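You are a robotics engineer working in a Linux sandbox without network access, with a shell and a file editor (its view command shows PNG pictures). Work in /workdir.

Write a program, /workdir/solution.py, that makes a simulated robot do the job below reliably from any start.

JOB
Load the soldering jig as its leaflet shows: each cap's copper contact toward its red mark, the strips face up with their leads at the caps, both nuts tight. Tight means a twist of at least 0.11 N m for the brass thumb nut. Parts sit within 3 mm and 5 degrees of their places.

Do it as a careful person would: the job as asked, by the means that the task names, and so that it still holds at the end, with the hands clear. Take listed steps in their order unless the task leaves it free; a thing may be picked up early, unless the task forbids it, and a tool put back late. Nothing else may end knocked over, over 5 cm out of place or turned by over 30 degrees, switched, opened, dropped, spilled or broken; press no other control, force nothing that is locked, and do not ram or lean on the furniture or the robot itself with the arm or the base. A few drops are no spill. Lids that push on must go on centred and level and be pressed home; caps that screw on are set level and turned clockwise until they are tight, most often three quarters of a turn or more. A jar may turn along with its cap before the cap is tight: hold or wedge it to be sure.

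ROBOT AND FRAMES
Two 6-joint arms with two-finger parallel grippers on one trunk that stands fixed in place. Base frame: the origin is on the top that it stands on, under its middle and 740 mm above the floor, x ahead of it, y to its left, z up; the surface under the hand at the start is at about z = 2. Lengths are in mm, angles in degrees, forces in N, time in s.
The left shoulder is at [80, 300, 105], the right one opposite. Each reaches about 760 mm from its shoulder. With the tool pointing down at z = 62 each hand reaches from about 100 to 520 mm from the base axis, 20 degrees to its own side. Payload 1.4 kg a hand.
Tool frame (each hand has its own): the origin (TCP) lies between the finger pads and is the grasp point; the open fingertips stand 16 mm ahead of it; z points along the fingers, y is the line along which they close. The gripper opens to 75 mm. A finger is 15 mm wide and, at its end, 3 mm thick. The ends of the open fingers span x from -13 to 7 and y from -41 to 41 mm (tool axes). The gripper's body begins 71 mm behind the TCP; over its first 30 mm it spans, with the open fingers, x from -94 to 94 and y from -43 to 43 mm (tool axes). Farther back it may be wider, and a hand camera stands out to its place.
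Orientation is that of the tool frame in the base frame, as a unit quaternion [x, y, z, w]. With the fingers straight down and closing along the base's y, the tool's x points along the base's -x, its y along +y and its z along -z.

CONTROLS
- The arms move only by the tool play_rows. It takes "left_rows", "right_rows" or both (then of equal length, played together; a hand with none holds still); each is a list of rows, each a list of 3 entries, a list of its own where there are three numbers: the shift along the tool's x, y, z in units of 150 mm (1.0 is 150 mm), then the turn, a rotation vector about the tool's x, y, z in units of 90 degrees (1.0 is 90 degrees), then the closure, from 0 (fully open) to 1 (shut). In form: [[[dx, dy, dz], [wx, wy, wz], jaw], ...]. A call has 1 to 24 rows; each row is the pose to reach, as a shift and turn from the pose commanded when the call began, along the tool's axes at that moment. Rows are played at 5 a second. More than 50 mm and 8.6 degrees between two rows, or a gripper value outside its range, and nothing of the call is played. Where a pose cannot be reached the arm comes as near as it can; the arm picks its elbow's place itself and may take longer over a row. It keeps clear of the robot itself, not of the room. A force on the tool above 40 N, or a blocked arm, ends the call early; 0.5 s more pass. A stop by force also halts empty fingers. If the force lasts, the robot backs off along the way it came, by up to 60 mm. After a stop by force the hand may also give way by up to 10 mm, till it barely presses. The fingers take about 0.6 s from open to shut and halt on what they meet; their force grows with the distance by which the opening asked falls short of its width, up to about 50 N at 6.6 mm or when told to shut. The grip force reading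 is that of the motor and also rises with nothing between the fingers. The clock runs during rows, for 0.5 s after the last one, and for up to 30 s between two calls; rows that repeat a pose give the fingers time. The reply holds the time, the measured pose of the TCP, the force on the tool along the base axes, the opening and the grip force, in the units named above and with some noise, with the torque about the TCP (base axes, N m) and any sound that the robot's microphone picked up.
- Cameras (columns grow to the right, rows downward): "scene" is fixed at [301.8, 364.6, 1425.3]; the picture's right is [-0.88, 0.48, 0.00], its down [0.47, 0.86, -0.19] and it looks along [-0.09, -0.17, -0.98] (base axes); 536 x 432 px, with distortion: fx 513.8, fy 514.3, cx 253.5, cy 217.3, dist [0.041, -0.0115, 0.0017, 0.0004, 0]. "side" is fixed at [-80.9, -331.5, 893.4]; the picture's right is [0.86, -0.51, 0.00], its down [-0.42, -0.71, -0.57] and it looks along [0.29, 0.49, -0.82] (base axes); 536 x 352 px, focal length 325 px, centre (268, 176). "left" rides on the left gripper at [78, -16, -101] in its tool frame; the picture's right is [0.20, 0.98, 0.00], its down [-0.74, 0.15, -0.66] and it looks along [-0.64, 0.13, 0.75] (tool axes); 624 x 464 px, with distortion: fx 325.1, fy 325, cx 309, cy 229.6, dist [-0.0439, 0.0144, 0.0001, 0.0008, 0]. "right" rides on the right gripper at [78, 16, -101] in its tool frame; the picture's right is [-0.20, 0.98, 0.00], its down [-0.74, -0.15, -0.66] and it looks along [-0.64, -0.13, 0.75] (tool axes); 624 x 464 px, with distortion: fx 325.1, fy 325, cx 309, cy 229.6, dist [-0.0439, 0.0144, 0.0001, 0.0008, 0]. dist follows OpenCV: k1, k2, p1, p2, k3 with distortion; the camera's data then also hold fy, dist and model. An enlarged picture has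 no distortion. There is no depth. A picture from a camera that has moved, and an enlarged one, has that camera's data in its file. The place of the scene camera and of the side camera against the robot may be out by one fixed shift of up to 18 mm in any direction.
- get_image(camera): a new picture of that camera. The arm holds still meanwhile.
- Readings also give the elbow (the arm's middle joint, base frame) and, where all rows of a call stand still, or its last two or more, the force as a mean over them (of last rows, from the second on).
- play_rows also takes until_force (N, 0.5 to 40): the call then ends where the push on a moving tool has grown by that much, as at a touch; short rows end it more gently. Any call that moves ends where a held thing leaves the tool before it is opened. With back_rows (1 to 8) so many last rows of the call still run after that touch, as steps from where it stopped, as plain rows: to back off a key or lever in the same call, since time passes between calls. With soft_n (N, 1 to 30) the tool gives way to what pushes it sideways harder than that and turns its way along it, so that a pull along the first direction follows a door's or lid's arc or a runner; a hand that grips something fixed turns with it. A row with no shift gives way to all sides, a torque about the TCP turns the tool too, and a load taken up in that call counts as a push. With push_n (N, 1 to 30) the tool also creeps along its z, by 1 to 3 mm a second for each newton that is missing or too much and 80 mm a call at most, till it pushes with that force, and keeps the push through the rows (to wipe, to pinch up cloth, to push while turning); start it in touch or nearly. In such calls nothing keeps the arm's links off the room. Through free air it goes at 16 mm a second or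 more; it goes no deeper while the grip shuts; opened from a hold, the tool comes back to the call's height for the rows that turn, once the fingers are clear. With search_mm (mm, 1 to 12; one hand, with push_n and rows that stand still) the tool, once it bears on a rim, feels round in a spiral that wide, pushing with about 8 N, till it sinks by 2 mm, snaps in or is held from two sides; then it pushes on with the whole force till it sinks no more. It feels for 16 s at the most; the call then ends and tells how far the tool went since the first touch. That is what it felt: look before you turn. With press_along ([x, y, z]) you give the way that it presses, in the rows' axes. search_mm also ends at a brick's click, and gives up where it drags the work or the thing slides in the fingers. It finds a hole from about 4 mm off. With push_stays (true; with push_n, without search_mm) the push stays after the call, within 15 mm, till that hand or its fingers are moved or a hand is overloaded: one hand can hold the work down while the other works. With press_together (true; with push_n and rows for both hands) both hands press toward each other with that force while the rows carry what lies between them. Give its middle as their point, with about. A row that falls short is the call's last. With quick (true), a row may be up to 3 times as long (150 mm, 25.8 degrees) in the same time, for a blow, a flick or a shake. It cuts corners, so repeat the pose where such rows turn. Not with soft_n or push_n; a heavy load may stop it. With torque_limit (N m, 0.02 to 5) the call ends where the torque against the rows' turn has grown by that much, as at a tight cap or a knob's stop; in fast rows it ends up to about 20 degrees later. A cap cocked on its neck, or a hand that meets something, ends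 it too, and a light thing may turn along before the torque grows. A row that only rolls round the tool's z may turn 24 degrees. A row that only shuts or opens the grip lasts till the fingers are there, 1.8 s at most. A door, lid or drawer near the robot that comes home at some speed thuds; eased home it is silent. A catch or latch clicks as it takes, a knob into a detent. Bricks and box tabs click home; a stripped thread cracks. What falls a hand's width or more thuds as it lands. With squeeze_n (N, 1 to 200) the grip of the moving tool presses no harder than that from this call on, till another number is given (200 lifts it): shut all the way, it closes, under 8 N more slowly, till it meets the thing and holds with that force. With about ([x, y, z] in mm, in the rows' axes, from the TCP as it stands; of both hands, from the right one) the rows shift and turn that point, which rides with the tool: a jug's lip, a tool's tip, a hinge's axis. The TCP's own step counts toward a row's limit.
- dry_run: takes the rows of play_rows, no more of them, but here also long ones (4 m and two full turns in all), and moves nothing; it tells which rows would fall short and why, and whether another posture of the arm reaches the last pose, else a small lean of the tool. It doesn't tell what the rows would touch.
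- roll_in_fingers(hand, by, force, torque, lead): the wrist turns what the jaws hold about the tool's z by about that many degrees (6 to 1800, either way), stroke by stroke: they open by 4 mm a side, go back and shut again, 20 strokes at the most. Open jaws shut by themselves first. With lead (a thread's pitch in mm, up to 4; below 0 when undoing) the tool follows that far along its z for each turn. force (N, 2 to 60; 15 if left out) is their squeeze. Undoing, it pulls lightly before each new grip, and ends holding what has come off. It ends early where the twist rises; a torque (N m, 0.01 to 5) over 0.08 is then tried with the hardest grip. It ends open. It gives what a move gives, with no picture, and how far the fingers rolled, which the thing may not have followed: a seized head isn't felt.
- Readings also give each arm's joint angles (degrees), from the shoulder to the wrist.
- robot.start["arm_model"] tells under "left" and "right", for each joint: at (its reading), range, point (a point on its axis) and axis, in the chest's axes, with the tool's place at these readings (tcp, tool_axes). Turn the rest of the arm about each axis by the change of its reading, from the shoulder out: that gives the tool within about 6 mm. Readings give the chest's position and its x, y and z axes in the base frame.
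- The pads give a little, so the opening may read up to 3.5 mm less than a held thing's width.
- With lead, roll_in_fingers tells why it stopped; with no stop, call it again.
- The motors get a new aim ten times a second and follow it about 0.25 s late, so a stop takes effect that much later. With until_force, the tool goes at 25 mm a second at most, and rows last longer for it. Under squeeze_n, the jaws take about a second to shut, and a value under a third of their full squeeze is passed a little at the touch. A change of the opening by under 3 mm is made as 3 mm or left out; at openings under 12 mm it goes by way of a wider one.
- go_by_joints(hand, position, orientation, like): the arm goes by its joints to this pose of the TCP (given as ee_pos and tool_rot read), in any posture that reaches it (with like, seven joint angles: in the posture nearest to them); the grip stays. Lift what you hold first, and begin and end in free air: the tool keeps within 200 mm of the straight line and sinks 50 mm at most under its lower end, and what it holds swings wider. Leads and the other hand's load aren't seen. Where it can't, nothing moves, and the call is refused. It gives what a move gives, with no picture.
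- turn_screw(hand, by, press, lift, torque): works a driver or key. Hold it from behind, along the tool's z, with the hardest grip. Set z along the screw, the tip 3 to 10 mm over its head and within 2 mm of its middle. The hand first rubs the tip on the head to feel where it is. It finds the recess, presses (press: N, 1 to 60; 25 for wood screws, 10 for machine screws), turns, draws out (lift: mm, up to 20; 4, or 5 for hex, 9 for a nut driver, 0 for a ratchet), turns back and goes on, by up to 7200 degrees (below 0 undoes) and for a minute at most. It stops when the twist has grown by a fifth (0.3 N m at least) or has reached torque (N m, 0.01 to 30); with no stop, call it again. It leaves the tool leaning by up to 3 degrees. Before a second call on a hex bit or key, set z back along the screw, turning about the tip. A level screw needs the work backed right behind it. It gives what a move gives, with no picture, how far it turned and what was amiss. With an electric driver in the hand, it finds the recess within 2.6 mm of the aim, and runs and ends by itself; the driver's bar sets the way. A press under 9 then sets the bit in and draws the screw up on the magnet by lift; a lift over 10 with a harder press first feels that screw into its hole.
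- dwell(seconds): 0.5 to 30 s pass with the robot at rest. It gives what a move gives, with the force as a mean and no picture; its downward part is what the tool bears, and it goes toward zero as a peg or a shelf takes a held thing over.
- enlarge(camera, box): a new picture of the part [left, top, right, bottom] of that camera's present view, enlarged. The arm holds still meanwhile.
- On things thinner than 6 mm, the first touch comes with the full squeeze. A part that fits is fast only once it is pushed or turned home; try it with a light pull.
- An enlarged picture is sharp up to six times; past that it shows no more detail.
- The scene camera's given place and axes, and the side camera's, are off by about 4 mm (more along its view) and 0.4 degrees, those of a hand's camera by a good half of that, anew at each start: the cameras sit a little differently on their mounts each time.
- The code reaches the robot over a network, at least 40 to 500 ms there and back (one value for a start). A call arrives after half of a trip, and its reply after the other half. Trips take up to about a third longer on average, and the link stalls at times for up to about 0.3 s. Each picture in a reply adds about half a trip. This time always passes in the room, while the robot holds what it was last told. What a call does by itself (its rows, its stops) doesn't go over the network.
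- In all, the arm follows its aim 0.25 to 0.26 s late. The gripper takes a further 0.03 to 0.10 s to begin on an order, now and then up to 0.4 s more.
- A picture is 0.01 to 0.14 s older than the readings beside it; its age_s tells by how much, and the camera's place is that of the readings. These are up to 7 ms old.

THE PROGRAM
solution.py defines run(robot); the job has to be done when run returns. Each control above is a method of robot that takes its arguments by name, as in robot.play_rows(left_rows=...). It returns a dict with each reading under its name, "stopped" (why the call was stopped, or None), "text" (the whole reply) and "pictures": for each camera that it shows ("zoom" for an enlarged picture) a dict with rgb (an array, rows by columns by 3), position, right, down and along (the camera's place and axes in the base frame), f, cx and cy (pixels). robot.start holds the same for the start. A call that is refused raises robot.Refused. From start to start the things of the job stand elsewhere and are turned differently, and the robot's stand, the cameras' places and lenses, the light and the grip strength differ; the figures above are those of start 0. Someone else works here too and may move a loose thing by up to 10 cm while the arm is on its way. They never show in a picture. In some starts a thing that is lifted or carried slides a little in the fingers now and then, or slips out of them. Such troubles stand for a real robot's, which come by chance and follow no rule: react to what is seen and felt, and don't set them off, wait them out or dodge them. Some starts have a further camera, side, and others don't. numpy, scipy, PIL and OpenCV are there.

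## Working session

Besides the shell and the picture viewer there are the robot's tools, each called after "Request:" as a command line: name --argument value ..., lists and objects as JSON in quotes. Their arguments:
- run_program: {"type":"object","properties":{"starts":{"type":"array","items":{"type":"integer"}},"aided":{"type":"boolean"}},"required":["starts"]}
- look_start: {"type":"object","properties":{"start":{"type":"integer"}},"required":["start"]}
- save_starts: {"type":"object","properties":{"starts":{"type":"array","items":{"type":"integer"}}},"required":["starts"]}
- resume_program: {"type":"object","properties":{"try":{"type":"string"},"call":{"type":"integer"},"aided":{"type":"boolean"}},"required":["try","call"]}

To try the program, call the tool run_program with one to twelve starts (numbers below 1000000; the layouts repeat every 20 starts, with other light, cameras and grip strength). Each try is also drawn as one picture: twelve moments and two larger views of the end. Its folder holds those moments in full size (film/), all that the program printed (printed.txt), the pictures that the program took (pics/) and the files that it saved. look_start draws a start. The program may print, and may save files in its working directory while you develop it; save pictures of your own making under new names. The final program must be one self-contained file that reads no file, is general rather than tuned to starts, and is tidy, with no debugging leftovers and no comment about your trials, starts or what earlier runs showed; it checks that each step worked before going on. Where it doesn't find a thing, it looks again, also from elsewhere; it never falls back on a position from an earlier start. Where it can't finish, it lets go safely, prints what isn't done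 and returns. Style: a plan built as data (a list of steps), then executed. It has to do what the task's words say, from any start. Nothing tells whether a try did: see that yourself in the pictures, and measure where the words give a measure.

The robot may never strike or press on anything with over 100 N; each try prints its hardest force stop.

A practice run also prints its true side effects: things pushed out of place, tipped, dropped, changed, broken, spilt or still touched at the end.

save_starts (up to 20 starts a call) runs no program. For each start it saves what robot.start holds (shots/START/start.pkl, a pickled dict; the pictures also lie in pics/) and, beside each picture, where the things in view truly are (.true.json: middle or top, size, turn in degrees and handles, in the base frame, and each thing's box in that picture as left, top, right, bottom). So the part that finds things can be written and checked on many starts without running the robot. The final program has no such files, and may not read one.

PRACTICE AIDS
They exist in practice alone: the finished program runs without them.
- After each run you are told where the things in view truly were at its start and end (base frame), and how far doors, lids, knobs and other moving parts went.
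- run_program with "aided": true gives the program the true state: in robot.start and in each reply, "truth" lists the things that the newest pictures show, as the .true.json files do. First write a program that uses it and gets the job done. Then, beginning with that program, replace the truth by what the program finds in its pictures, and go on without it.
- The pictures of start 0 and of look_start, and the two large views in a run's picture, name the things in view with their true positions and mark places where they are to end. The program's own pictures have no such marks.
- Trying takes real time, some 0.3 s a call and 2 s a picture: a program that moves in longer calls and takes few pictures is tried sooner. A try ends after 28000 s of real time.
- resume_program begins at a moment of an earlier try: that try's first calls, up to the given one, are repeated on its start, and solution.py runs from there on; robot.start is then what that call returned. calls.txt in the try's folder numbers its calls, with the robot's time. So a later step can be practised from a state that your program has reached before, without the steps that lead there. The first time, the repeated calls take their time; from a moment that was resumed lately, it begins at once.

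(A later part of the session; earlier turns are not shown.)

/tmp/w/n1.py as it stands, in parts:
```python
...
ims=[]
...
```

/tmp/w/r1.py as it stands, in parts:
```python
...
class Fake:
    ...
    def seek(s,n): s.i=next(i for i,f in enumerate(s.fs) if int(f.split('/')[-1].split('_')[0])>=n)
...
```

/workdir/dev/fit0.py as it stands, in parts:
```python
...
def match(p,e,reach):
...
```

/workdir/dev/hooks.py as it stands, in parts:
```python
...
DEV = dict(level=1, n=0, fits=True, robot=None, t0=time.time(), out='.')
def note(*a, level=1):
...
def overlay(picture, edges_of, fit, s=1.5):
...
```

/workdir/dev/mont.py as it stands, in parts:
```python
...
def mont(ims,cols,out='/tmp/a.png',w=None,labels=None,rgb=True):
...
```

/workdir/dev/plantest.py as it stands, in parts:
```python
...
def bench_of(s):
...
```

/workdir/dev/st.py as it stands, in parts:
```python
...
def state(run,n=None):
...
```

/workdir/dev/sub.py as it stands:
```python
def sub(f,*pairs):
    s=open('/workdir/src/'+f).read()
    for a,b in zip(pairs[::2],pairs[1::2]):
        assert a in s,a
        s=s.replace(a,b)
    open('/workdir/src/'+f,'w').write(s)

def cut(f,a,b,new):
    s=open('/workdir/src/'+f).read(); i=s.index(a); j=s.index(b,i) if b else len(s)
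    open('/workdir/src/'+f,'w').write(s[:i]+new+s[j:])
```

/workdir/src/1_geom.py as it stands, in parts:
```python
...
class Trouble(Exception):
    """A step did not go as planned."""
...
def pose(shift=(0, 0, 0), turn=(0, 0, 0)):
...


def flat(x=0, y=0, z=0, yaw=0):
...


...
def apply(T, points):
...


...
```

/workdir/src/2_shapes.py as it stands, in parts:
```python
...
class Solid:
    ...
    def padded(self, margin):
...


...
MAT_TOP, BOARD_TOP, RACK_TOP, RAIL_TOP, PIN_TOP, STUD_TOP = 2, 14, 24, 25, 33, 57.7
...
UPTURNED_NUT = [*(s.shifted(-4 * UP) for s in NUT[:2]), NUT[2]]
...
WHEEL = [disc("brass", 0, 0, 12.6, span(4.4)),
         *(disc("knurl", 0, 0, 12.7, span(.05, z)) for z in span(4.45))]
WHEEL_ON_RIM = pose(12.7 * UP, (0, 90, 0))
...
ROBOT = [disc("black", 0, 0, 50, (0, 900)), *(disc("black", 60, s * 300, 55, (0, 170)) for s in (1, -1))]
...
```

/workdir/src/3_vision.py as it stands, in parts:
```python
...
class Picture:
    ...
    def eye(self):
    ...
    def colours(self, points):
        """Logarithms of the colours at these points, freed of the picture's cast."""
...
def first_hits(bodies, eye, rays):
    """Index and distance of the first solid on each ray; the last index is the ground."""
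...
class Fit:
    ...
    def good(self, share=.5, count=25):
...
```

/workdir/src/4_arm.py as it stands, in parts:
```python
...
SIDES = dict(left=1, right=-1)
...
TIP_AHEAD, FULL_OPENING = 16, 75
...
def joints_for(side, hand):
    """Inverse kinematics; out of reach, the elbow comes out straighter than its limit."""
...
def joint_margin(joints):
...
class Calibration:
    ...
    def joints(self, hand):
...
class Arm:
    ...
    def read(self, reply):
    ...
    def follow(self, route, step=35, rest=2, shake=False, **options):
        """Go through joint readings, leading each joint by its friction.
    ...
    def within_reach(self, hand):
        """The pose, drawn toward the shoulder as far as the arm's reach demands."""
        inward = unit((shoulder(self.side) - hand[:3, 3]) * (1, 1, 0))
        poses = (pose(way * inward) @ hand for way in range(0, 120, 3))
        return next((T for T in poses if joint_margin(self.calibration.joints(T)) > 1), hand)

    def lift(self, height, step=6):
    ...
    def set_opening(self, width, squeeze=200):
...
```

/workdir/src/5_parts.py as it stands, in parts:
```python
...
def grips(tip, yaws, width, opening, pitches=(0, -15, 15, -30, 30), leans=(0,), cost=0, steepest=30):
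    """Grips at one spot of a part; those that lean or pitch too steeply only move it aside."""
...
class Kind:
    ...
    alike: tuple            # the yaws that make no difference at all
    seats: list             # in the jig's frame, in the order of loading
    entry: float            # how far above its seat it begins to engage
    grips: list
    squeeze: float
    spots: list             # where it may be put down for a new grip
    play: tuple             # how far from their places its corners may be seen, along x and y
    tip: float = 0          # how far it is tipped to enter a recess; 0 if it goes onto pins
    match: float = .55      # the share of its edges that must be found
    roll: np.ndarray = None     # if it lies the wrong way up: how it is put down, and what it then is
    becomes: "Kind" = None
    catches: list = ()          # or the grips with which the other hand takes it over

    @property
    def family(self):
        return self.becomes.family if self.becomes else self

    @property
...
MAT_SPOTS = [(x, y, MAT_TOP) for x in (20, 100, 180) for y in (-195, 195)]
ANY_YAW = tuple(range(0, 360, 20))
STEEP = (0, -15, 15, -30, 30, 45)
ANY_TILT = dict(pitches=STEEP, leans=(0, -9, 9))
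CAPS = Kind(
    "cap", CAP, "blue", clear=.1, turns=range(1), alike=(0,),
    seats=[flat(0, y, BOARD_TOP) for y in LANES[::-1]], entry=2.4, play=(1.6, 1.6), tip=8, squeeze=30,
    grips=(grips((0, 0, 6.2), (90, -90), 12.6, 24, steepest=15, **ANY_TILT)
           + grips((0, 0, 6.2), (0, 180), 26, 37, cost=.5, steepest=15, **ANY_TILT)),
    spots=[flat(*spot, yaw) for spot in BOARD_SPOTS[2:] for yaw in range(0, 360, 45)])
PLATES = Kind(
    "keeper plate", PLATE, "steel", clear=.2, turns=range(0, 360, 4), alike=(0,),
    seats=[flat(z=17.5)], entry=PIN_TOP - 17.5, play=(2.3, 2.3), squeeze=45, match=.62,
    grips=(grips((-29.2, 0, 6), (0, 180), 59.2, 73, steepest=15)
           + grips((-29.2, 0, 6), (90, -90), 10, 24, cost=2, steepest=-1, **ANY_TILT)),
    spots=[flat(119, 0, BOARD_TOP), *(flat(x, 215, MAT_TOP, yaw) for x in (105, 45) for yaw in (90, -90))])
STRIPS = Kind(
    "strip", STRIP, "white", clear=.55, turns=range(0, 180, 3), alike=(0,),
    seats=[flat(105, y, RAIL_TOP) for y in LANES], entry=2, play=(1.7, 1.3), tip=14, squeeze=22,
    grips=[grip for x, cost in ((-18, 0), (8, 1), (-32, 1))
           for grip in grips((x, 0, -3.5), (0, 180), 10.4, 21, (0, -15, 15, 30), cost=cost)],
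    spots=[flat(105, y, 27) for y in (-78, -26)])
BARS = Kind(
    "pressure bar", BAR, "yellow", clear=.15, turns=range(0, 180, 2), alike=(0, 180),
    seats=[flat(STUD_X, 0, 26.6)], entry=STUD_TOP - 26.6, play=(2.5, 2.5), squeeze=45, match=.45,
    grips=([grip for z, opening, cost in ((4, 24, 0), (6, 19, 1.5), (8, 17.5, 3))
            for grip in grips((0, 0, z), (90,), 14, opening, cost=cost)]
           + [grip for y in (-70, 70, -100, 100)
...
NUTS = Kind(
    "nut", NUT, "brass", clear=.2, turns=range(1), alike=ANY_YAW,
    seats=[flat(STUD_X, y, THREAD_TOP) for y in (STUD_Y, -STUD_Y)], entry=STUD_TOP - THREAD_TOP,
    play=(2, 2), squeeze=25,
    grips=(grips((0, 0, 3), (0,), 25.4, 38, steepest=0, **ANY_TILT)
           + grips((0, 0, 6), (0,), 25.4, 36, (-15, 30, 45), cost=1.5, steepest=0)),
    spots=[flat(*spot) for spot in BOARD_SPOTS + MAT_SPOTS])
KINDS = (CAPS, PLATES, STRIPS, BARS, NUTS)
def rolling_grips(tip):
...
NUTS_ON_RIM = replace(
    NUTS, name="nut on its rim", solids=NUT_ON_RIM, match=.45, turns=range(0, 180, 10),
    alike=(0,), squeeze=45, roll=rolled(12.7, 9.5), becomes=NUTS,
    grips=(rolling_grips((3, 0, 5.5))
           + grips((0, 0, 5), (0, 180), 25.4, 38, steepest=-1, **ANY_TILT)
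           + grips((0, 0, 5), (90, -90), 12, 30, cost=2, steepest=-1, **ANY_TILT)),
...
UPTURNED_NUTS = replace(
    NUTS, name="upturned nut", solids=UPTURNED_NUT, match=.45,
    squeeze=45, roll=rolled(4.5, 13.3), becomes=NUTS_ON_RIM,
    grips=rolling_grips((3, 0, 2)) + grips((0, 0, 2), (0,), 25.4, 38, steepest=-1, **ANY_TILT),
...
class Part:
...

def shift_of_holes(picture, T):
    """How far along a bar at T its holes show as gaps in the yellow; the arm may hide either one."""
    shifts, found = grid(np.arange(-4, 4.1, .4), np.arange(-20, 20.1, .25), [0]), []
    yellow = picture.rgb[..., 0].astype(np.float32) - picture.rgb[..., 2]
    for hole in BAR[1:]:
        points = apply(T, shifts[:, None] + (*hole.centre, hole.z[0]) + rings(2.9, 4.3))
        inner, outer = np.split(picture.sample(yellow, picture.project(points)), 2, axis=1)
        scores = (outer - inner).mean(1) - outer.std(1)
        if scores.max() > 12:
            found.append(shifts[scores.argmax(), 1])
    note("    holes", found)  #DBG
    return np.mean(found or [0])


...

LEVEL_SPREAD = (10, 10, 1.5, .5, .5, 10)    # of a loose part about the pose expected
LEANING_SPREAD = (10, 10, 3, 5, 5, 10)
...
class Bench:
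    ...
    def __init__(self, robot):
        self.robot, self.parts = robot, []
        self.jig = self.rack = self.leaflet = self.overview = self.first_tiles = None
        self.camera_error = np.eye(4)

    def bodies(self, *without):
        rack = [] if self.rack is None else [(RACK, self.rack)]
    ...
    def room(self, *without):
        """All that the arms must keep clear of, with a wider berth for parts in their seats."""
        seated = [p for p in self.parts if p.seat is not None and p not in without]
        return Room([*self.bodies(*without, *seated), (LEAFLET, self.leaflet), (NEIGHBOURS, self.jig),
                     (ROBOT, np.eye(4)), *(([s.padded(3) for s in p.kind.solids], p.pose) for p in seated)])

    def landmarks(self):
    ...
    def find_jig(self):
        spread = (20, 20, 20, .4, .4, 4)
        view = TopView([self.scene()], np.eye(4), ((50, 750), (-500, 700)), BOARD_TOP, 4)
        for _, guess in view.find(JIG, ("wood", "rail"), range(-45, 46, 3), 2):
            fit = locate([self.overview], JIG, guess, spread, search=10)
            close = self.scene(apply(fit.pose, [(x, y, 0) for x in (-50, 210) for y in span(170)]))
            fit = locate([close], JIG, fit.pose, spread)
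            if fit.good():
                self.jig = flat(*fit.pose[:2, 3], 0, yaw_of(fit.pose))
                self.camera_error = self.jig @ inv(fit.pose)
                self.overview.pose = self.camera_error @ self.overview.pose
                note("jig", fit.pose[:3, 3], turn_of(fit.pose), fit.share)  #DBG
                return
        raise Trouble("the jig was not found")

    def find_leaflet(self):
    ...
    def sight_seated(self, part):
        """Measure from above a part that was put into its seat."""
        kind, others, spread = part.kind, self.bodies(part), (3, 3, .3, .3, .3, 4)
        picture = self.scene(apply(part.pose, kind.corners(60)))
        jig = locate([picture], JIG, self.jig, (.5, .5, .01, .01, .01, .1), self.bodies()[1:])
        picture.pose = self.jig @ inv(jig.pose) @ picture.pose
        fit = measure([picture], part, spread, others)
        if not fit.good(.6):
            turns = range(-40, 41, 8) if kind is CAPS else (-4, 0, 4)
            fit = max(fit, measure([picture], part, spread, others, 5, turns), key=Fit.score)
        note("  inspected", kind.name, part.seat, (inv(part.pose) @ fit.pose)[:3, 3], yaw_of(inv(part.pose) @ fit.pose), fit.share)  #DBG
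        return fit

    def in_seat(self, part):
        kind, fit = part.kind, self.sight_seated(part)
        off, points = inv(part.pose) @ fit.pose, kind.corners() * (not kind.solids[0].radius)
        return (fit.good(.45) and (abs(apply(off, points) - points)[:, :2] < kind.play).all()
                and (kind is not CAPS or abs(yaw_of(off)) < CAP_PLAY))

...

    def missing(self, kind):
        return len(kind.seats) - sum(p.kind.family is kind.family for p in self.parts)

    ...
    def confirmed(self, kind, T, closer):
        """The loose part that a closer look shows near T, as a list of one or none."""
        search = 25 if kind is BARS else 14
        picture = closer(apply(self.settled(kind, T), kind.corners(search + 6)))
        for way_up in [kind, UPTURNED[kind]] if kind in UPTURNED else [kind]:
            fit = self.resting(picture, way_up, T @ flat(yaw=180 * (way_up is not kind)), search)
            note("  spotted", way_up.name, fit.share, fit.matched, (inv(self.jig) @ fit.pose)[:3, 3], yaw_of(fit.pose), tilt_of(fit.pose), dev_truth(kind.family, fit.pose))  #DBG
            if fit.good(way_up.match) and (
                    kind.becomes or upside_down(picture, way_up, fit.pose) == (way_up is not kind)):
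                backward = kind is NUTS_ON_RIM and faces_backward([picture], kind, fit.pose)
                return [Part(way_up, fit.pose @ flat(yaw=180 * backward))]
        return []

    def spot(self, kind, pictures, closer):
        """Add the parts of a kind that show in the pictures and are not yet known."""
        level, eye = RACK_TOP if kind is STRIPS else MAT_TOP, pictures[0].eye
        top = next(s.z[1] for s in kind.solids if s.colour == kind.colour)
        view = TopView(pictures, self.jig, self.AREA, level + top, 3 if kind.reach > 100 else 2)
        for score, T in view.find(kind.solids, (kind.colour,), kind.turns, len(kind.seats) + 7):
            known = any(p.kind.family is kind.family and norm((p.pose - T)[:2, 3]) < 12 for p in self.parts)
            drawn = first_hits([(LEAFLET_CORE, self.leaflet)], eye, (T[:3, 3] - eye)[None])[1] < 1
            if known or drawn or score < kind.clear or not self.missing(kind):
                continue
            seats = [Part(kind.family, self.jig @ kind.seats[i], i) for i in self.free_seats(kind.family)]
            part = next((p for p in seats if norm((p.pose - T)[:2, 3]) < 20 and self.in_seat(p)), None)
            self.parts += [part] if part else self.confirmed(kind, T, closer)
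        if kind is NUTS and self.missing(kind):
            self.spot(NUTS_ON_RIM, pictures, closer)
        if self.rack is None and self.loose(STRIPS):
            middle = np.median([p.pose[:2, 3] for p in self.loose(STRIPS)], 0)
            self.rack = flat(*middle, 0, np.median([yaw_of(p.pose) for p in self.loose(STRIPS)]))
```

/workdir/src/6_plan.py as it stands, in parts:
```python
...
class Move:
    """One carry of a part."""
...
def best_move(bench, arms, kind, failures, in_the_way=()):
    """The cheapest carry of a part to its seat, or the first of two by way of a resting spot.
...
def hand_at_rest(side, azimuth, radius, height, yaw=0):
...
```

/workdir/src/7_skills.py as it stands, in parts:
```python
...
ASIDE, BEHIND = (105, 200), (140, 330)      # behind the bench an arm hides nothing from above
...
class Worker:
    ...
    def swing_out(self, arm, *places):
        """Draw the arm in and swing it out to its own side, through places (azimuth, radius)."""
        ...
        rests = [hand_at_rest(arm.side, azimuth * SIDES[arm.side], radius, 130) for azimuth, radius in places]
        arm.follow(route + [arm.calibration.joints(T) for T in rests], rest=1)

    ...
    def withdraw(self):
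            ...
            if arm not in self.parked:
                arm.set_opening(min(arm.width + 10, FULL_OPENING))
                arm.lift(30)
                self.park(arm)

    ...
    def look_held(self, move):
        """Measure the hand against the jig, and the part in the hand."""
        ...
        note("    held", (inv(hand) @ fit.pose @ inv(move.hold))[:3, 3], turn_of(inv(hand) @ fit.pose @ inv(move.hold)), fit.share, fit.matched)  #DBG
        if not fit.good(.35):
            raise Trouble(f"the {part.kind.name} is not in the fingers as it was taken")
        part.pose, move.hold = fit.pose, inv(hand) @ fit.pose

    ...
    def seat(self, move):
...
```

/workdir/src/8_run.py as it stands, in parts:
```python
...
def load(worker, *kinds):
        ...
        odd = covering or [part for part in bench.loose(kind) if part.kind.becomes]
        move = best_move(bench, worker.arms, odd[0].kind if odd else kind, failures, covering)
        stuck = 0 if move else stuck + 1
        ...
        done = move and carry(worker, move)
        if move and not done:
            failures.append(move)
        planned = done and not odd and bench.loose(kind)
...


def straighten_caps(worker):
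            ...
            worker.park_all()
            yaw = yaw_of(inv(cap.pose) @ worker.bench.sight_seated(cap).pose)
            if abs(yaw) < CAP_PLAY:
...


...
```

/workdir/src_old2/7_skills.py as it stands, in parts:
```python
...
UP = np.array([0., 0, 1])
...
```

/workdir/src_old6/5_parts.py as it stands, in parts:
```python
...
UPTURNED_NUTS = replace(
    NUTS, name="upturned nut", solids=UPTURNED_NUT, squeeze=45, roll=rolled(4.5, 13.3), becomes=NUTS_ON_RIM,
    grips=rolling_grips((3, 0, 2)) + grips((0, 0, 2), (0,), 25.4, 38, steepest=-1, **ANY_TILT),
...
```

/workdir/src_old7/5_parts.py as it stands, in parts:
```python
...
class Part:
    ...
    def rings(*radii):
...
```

View /tmp/a.png

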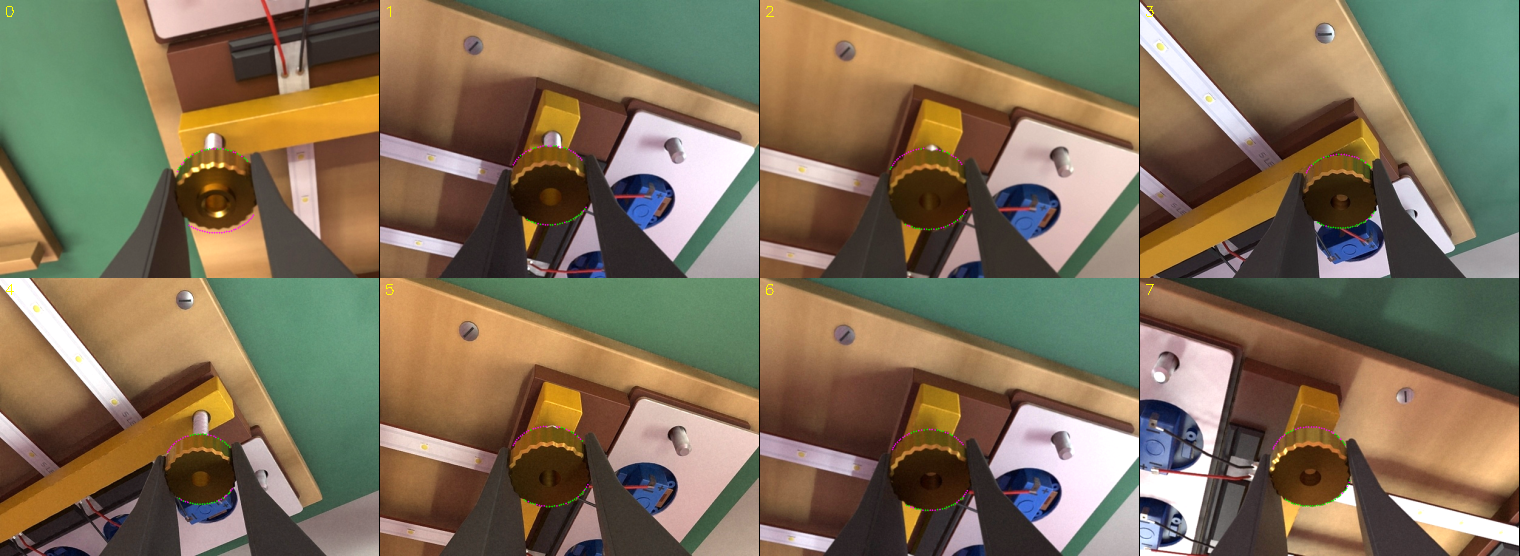

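```bash
cd /workdir && cat > /tmp/w/r4.py <<'EOF'
exec(open('/tmp/w/r1.py').read().split("if __name__")[0])
for run in sorted(glob.glob('runs/04[35]*')):
    w=state(run[5:])
    o=[]
    for a in w.arms:
        a.calibration.local=np.eye(4)
        o+=[joint_margin(a.calibration.joints(hand_at_rest(a.side,az*SIDES[a.side],r,130))) for az,r in (ASIDE,BEHIND)]
    print(run[5:],np.round(o,1),end=' | ')
print(joints_for('left',hand_at_rest('left',140,330,130)),joints_for('left',hand_at_rest('left',105,200,130)))
w=state('045_start76',int(sorted(glob.glob('runs/045_start76/state_*'))[-9][-7:-4]))
w.bench.parts=[p for p in w.bench.parts if p.kind is not NUTS]
r=Fake('044_start76'); a=w.arms[1]; a.robot=r; a.width=24.5; a.calibration.local=np.eye(4)
part=Part(NUTS,np.eye(4)); w.bench.parts.append(part); g=NUTS.grips[0]
m=Move(0,part,a,g,hold=inv(g.hand)); ims=[]
for n in (779,791):
    r.seek(n)
    try: w.look_held(m)
    except Trouble as t: print(t)
    ps,eo,fit=DEV['last']; ims.append(overlay(ps[0],eo,fit,1.2))
mont(ims,2)
EOF
OPENBLAS_NUM_THREADS=1 python3 /tmp/w/r4.py
```

```text
043_start60 [10.2  3.5  5.6  2.4] | 043_start61 [ 9.5  4.7 10.7  4.7] | 043_start62 [5.4 1.4 8.3 3.2] | 043_start63 [7.5 3.5 8.4 4.2] | 043_start64 [10.4  3.5  7.7  0.9] | 043_start65 [10.1  3.8 10.   5.9] | 043_start66 [7.1 4.2 7.4 0.6] | 043_start67 [4.7 0.6 5.4 2.7] | 043_start68 [8.3 4.3 7.6 2.7] | 043_start69 [ 3.6  0.8 10.2  2.4] | 043_start70 [9.6 4.  7.5 4.1] | 043_start71 [5.8 0.9 7.8 2.5] | 045_start72 [9.7 4.7 6.3 1.6] | 045_start76 [10.9  4.2  4.8 -0.3] | 045_start78 [7.7 1.5 6.4 3. ] | 045_start81 [ 9.3  5.5 10.5  3.1] | [140.    23.39  71.48  85.13  -0.     0.  ] [105.    -5.99 105.49  80.5    0.     0.  ]
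     jig seen [ 0.74 -1.43 -0.22] [-0.07 -0.11 -0.33] 0.81 705
     held [ 1.09  0.03 -0.26] [-0.03 -0.22  0.  ] 0.51 31
     jig seen [ 0.52 -0.7   0.82] [-0.08 -0.26  0.03] 0.8 678
     held [-0.51  0.07  0.57] [0.02 0.06 0.01] 0.42 25
```

View /tmp/a.png

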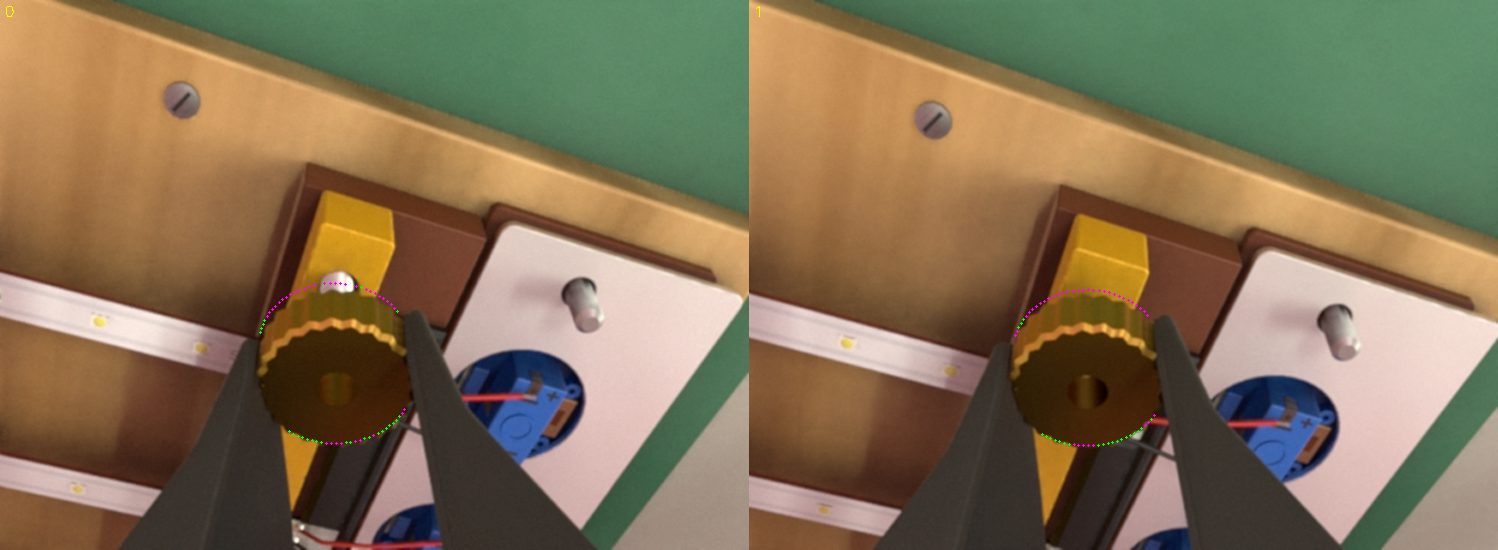

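```bash
cd /workdir && cat > /tmp/w/m1.py <<'EOF'
import glob,re,collections,numpy as np
np.set_printoptions(precision=2,suppress=True,linewidth=170)
D=collections.defaultdict(list)
for f in glob.glob('runs/032*/notes.txt')+glob.glob('runs/04[1235]*/notes.txt'):
    kind=None
    for l in open(f):
        l=l.split('] ',1)[-1].strip(); nums=[float(x) for x in re.findall(r'-?\d+\.?\d*(?:e-?\d+)?',l.split('[(')[0])]
        if l.startswith('move'): kind=re.match(r'move (.*?) (None|\d)',l).group(1)
        tag=f.split('/')[1]
        if l.startswith('held'): D['held '+str(kind)].append((nums[-2],nums[-1],tag))
        if l.startswith('looked'): D[re.match(r'looked [a-z ]+',l).group(0)].append((nums[-2],nums[-1],tag))
        if l.startswith('inspected'): D[re.match(r'inspected [a-z ]+',l).group(0)].append((nums[-1],max(abs(nums[1]),abs(nums[2]))*-1,tag))
        if l.startswith('spotted') and nums[0]>.4: D[re.match(r'spotted [a-z ]+',l).group(0)].append((nums[0],nums[1],tag))
        if l.startswith('jig seen'): D['jig seen'].append((nums[-2],nums[-1],tag))
        if l.startswith('jig NOT'): D['jig NOT'].append((nums[-2],nums[-1],tag))
        if l.startswith('jig ['): D['jig'].append((nums[-1],0,tag))
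        if l.startswith('fingertips'): D['fingertips'].append((nums[-1],0,tag))
        if l.startswith('leaflet'): D['leaflet'].append((nums[-1],0,tag))
for k in sorted(D):
    a=np.array([x[:2] for x in D[k]]); print('%-30s %4d'%(k,len(a)),np.percentile(a[:,0],(0,1,5,20,50)),np.percentile(a[:,1],(0,1,5,20,50)),min(D[k])[2])
EOF
python3 /tmp/w/m1.py
```

```text
fingertips                       56 [0.77 0.87 0.95 1.   1.  ] [0. 0. 0. 0. 0.] 043_start64
held cap                        168 [0.54 0.58 0.61 0.69 0.74] [122.   125.67 134.35 148.   166.5 ] 043_start67
held keeper plate                59 [0.83 0.84 0.86 0.91 0.95] [418.   421.48 429.8  451.2  468.  ] 041_start41
held nut                        110 [0.59 0.64 0.68 0.81 0.9 ] [36.   37.09 42.35 56.8  61.  ] 045_start76
held pressure bar                79 [0.65 0.66 0.68 0.81 0.89] [ 64.   64.   91.8 104.8 128. ] 032_start39
held strip                      151 [0.64 0.83 0.9  0.95 0.97] [124.  171.5 177.  193.  204. ] 045_start78
inspected cap                   810 [0.57 0.61 0.71 0.79 0.87] [-3.99 -0.77 -0.69 -0.56 -0.38] 042_start43
inspected keeper plate           55 [0.89 0.9  0.95 0.96 0.97] [-1.21 -0.98 -0.77 -0.66 -0.48] 043_start62
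inspected nut                   148 [0.18 0.2  0.21 0.3  0.74] [-6.4  -6.32 -4.75 -0.57 -0.35] 045_start78
inspected pressure bar          123 [0.7  0.7  0.81 0.88 0.89] [-1.97 -1.87 -1.33 -0.96 -0.68] 043_start64
inspected strip                 945 [0.67 0.79 0.95 0.99 1.  ] [-2.39 -1.38 -0.63 -0.47 -0.36] 043_start65
jig                              28 [0.71 0.71 0.71 0.77 0.82] [0. 0. 0. 0. 0.] 032_start24
jig NOT                           1 [0.76 0.76 0.76 0.76 0.76] [293. 293. 293. 293. 293.] 045_start76
jig seen                        979 [0.61 0.67 0.74 0.8  0.85] [140.   225.68 355.8  481.2  615.  ] 032_start36
leaflet                          28 [0.67 0.7  0.77 0.81 0.84] [0. 0. 0. 0. 0.] 043_start68
looked cap                      327 [0.   0.15 0.64 0.73 0.8 ] [  0.    17.32  79.    90.   116.  ] 032_start32
looked keeper plate              62 [0.72 0.74 0.86 0.89 0.94] [378.   398.74 443.15 466.   493.5 ] 043_start62
looked nut                      181 [0.   0.67 0.77 0.85 0.91] [ 0. 33. 41. 44. 48.] 043_start65
looked pressure bar              68 [0.69 0.7  0.74 0.91 0.98] [153.   155.68 166.05 202.4  216.  ] 045_start78
looked strip                    312 [0.77 0.82 0.88 0.93 0.97] [156.   169.22 178.55 191.   289.5 ] 032_start29
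looked upturned cap               2 [0.55 0.55 0.55 0.56 0.57] [34.   34.61 37.05 46.2  64.5 ] 042_start43
looked upturned keeper plate     14 [0.7  0.71 0.75 0.92 0.94] [380.   384.16 400.8  449.6  489.5 ] 041_start41
spotted cap                     316 [0.42 0.45 0.74 0.85 0.89] [-60.24 -60.08 -21.37  67.   136.5 ] 042_start43
spotted keeper plate            140 [0.82 0.82 0.9  0.96 0.96] [ 55.72  55.72  73.28 109.48 428.5 ] 032_start33
spotted nut                     642 [0.42 0.51 0.63 0.72 0.92] [-10.27  33.    39.    43.2   52.  ] 032_start23
spotted nut on its rim           36 [0.41 0.41 0.41 0.42 0.48] [12.   12.   12.75 22.   24.5 ] 045_start72
spotted pressure bar            263 [0.57 0.57 0.61 0.73 0.98] [-22.71 -22.67  57.78 107.76 139.  ] 043_start69
spotted strip                   995 [0.91 0.92 0.92 0.93 0.94] [ 67.45  67.49  67.51  67.75 201.  ] 043_start62
spotted upturned cap              8 [0.42 0.42 0.43 0.53 0.7 ] [31.   32.05 36.25 46.4  51.  ] 042_start43
spotted upturned keeper plate     9 [0.96 0.96 0.97 0.99 0.99] [492.  492.8 496.  504.4 510. ] 041_start41
spotted upturned nut             10 [0.42 0.42 0.44 0.47 0.48] [28. 28. 28. 28. 30.] 045_start78
```

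```bash
cd /workdir && cat > /tmp/w/e2.py <<'EOF'
exec(open('dev/sub.py').read())
sub('5_parts.py','''def shift_of_holes(picture, T):''','''def shows_brass(picture, kind, T, others):
    """Whether a nut at T has its colour wherever it is neither hidden nor before the yellow bar."""
    solids, T = (WHEEL, T @ WHEEL_ON_RIM) if kind is NUTS_ON_RIM else (kind.solids, T)
    points = apply(T, np.mean(solids[0].z) * UP) + rings(*range(5, 14)) @ picture.pose[:3, :3].T
    names = np.array([s.colour for body, _ in others for s in body] + ["ground"])
    behind, far = first_hits(others, picture.eye, points - picture.eye)
    near = first_hits([(solids, T)], picture.eye, points - picture.eye)[1]
    _, green, blue = picture.colours(points)[(near < far) & (names[behind] != "yellow")].T
    note("      brass", len(green), np.mean(green > blue + .5) if len(green) else 0, level=2)  #DBG
    return len(green) > 30 and np.mean(green > blue + .5) > .7


def shift_of_holes(picture, T):''',
'''    match: float = .55      # the share of its edges that must be found
''','''    match: float = .55      # the share of its edges that must be found, and the least number
    edges: int = 25
''',
'''    play=(2, 2), squeeze=25,
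''','''    play=(2, 2), squeeze=25, match=.33, edges=14,
''',
'''name="upturned nut", solids=UPTURNED_NUT, match=.45,
    squeeze=45, roll''','''name="upturned nut", solids=UPTURNED_NUT, squeeze=45, roll''',
'''            if fit.good(way_up.match) and (
                    kind.becomes or''','''            if self.recognised(picture, way_up, fit, way_up.match) and (
                    kind.becomes or''',
'''    def in_seat(self, part):
        kind, fit = part.kind, self.sight_seated(part)
''','''    def recognised(self, picture, kind, fit, share, without=None):
        """Whether a fit is good enough; a nut's knurled outline is poor, so its colour counts too."""
        return fit.good(share, kind.edges) and (
            kind.family is not NUTS or shows_brass(picture, kind, fit.pose, self.bodies(without)))

    def in_seat(self, part):
        kind, (picture, fit) = part.kind, self.sight_seated(part)
''',
'''        return (fit.good(.45) and (abs(apply(off, points) - points)[:, :2] < kind.play).all()
''','''        return (self.recognised(picture, kind, fit, min(.45, kind.match), part)
                and (abs(apply(off, points) - points)[:, :2] < kind.play).all()
''',
'''fit.share)  #DBG
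        return fit

    def recognised''','''fit.share)  #DBG
        return picture, fit

    def recognised''',
'''"""Measure from above a part that was put into its seat."""''','''"""A picture from above of a part that was put into its seat, and its fit there."""''',
'''    def missing(self, kind):''','''    def known(self, kind, T):
        return any(p.kind.family is kind.family and norm((p.pose - T)[:2, 3]) < 12 for p in self.parts)

    def missing(self, kind):''',
'''            known = any(p.kind.family is kind.family and norm((p.pose - T)[:2, 3]) < 12 for p in self.parts)
''','',
'''if known or drawn or''','''if self.known(kind, T) or drawn or''',
'''norm((p.pose - T)[:2, 3]) < 20 and self.in_seat(p)), None)
            self.parts += [part] if part else self.confirmed(kind, T, closer)
''','''norm((p.pose - T)[:2, 3]) < 25 and self.in_seat(p)), None)
            found = [part] if part else self.confirmed(kind, T, closer)
            self.parts += [p for p in found if p is part or not self.known(kind, p.pose)]
''')
sub('8_run.py','worker.bench.sight_seated(cap).pose','worker.bench.sight_seated(cap)[1].pose')
sub('7_skills.py','''        arm.follow(route + [arm.calibration.joints(T) for T in rests], rest=1)''','''        arm.follow(route + [joints_for(arm.side, T) for T in rests], rest=1)''',
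'''        if not fit.good(.35):
            raise Trouble(f"the {part.kind.name} is not in''','''        if not fit.good(.25 if part.kind is NUTS else .35, part.kind.edges):
            raise Trouble(f"the {part.kind.name} is not in''',
'''                arm.set_opening(min(arm.width + 10, FULL_OPENING))
                arm.lift(30)
''','''                with contextlib.suppress(Trouble):
                    arm.set_opening(min(arm.width + 10, FULL_OPENING))
                    arm.lift(30)
''')
sub('4_arm.py','''        poses = (pose(way * inward) @ hand for way in range(0, 120, 3))
        return next((T for T in poses if joint_margin(self.calibration.joints(T)) > 1), hand)
''','''        best, choice = -np.inf, hand
        for T in (pose(way * inward) @ hand for way in range(0, 120, 3)):
            margin = joint_margin(self.calibration.joints(T))
            if margin > 1:
                return T
            if margin > best + .2:
                best, choice = margin, T
        return choice
''')
EOF
python3 /tmp/w/e2.py && grep -n "UPTURNED_NUTS = " -A5 src/5_parts.py && cat > /tmp/w/c1.py <<'EOF'
exec(open('dev/plantest.py').read().split("if __name__")[0])
s=int(sys.argv[1]); w=bench_of(s); b=w.bench
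b.parts=[Part(k,b.jig@T,i) for k in (CAPS,PLATES,STRIPS,BARS) for i,T in enumerate(k.seats)]
kind=globals()[sys.argv[2]]
for x in (-56,77,82,90,112,140,151,215):
    row=''
    for y in (-174,-140,-123,-84,-78,-72,-26,26,32,78,84,123,140,174):
        T=b.jig@flat(x,y,BOARD_TOP if -40<x<200 and abs(y)<160 else 2)
        p=Part(kind,T); b.parts.append(p); m=best_move(b,w.arms,kind,()); b.parts.pop()
        row+='%4s'%('-' if m is None else '%d'%m.cost)
    print('%4d'%x,row,flush=True)
EOF
export OPENBLAS_NUM_THREADS=1; (timeout 550 python3 /tmp/w/c1.py 12 NUTS > /tmp/w/c1a.txt 2>&1 &); timeout 550 python3 /tmp/w/c1.py 12 UPTURNED_NUTS; echo; cat /tmp/w/c1a.txt
```

```text
146:UPTURNED_NUTS = replace(
147-    NUTS, name="upturned nut", solids=UPTURNED_NUT, squeeze=45, roll=rolled(4.5, 13.3), becomes=NUTS_ON_RIM,
148-    grips=rolling_grips((3, 0, 2)) + grips((0, 0, 2), (0,), 25.4, 38, steepest=-1, **ANY_TILT),
149-    spots=[flat(*spot) for spot in OPEN_SPOTS])
150-
151-# An upturned cap or plate is passed to the other hand, which takes it from the opposite side.
 -56   10  10  10  14  14  10  10   5   5   5   5  20   -   5
  77   16   6   -   -   -   -   -   -   -   -   -   -  14   5
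  82   16   6   -   -   -   -   -   -   -   -   -   -  14   5
  90   15   7  22  22  21  21  20  19  19  19  19  19   5   5
 112   15   8  17  15  17  10  17  17  14  17  14   5   5   5
 140   10   5  19  17  18  10  18  18  16  18  16   5   5   5
 151    6  10   -   -   -   -   -   -   -   -   -   -   5   5
 215    5  17  17  17  17  17  17  17  17  17  17  17  17   5

 -56    0   0   0   0   0   0   0   7   7   0   0   2   -   0
  77    8   1   -   -   -   -   -   -   -   -   -   -   0   0
  82    8   1   -   -   -   -   -   -   -   -   -   -   0   0
  90    8   2  12  13  14  14  12  12  12  12  11  10   0   0
 112    7   0   3   8  10   1  10  10   1  10   1   2   0   0
 140    7   1  11  11  11   3  11  11   2  11   2   3   0   0
 151    7   1   -   -   -   -   -   -   -   -   -   -   0   0
 215    7  10  10  10  10  10  10  10  10  10  10  10  10   0
```

```bash
cd /workdir && cat > /tmp/w/e3.py <<'EOF'
exec(open('dev/sub.py').read())
sub('5_parts.py','''        self.camera_error = np.eye(4)

''','''        self.camera_error, self.berth = np.eye(4), BERTH

''','''                     (ROBOT, np.eye(4)), *(([s.padded(3) for s in p.kind.solids], p.pose) for p in seated)])''',
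'''                     (ROBOT, np.eye(4)),
                     *(([s.padded(self.berth) for s in p.kind.solids], p.pose) for p in seated)])''',
'''LEVEL_SPREAD = (10''','''BERTH = 3       # kept from seated parts, unless that leaves no way to go on
LEVEL_SPREAD = (10''',
'''           + grips((0, 0, 6), (0,), 25.4, 36, (-15, 30, 45), cost=1.5, steepest=0)),''',
'''           + grips((0, 0, 6), (0,), 25.4, 36, (-15, 30, 45), cost=1.5, steepest=0)
           + grips((0, 0, 6), (0,), 25.4, 31, cost=5, steepest=-1)),''',
'''    grips=rolling_grips((3, 0, 2)) + grips((0, 0, 2), (0,), 25.4, 38, steepest=-1, **ANY_TILT),''',
'''    grips=(rolling_grips((3, 0, 2)) + grips((0, 0, 2), (0,), 25.4, 38, steepest=-1, **ANY_TILT)
           + grips((0, 0, 2), (0,), 25.4, 31, cost=5, steepest=-1)),''',
'ANY_YAW = tuple(range(0, 360, 20))','ANY_YAW = tuple(range(0, 360, 18))')
sub('8_run.py','''        move = best_move(bench''','''        bench.berth = 0 if stuck else BERTH
        move = best_move(bench''','''        if move and not done:
''','''        bench.berth = BERTH
        if move and not done:
''')
EOF
python3 /tmp/w/e3.py; sed -i 's/^kind=globals/b.berth=0\nkind=globals/; s/(-56,77,82,90,112,140,151,215)/(-54,77,82,146,151)/' /tmp/w/c1.py
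export OPENBLAS_NUM_THREADS=1; (timeout 550 python3 /tmp/w/c1.py 12 NUTS > /tmp/w/c1a.txt 2>&1 &); timeout 550 python3 /tmp/w/c1.py 12 UPTURNED_NUTS; echo; cat /tmp/w/c1a.txt
```

```text
 -54    8  10  10  14  14  10  10   5   5  10  10  15  23   5
  77    6   7  15  15  15  15  15  15  15  15  15  15  14   5
  82   14   7  16  15  15  15  15  15  15  15  15  16  10   5
 146   10   7  17  17  17  17  15  15  16  15  16  16   5   5

 -54    0   0   0   0   1   1   1   1   1   1   1   1  12   0
  77    8   1   2   1   1   1   1   1   1   1   1   1   0   0
  82    8   1   1   1   1   1   1   1   1   1   1   1   0   0
 146    8   1   2   4   3   3   1   1   1   1   1   1   0   0
 151    8   1   2  11   5   4   2   2   2   2   2   1   0   0
```

```bash
cd /workdir; ls; wc -l src/*; ls /tmp/w | head -80; ls runs | tail -30
```

```text
build.py
dev
pics
runs
shots
solution.py
solution_044.py
src
src_old1
src_old2
src_old3
src_old4
src_old5
src_old6
src_old7
src_old8
start0
    89 src/1_geom.py
   130 src/2_shapes.py
   352 src/3_vision.py
   324 src/4_arm.py
   482 src/5_parts.py
   276 src/6_plan.py
   412 src/7_skills.py
   172 src/8_run.py
  2237 total
a.py
c1.py
c1a.txt
e.py
e1.py
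e2.py
e3.py
e4.py
e5.py
e6.py
e7.py
e8.py
e9.py
h1.py
h2.py
h3.py
m1.py
n1.py
n2.py
n3.py
n4.py
n5.py
nutfeat.pkl
nutrows.pkl
p1.txt
p2.txt
pa.txt
park.py
pb.txt
pt.txt
r1.py
r2.py
r3.py
r4.py
rows.pkl
t1.py
t10.py
t2.py
t3.py
t4.py
t5.py
t6.py
t7.py
t8.py
t9.py
v.py
041_start41
042_start43
043_start60
043_start61
043_start62
043_start63
043_start64
043_start65
043_start66
043_start67
043_start68
043_start69
043_start70
043_start71
044_start72
044_start73
044_start74
044_start75
044_start76
044_start77
044_start78
044_start79
044_start80
044_start81
044_start82
044_start83
045_start72
045_start76
045_start78
045_start81
```

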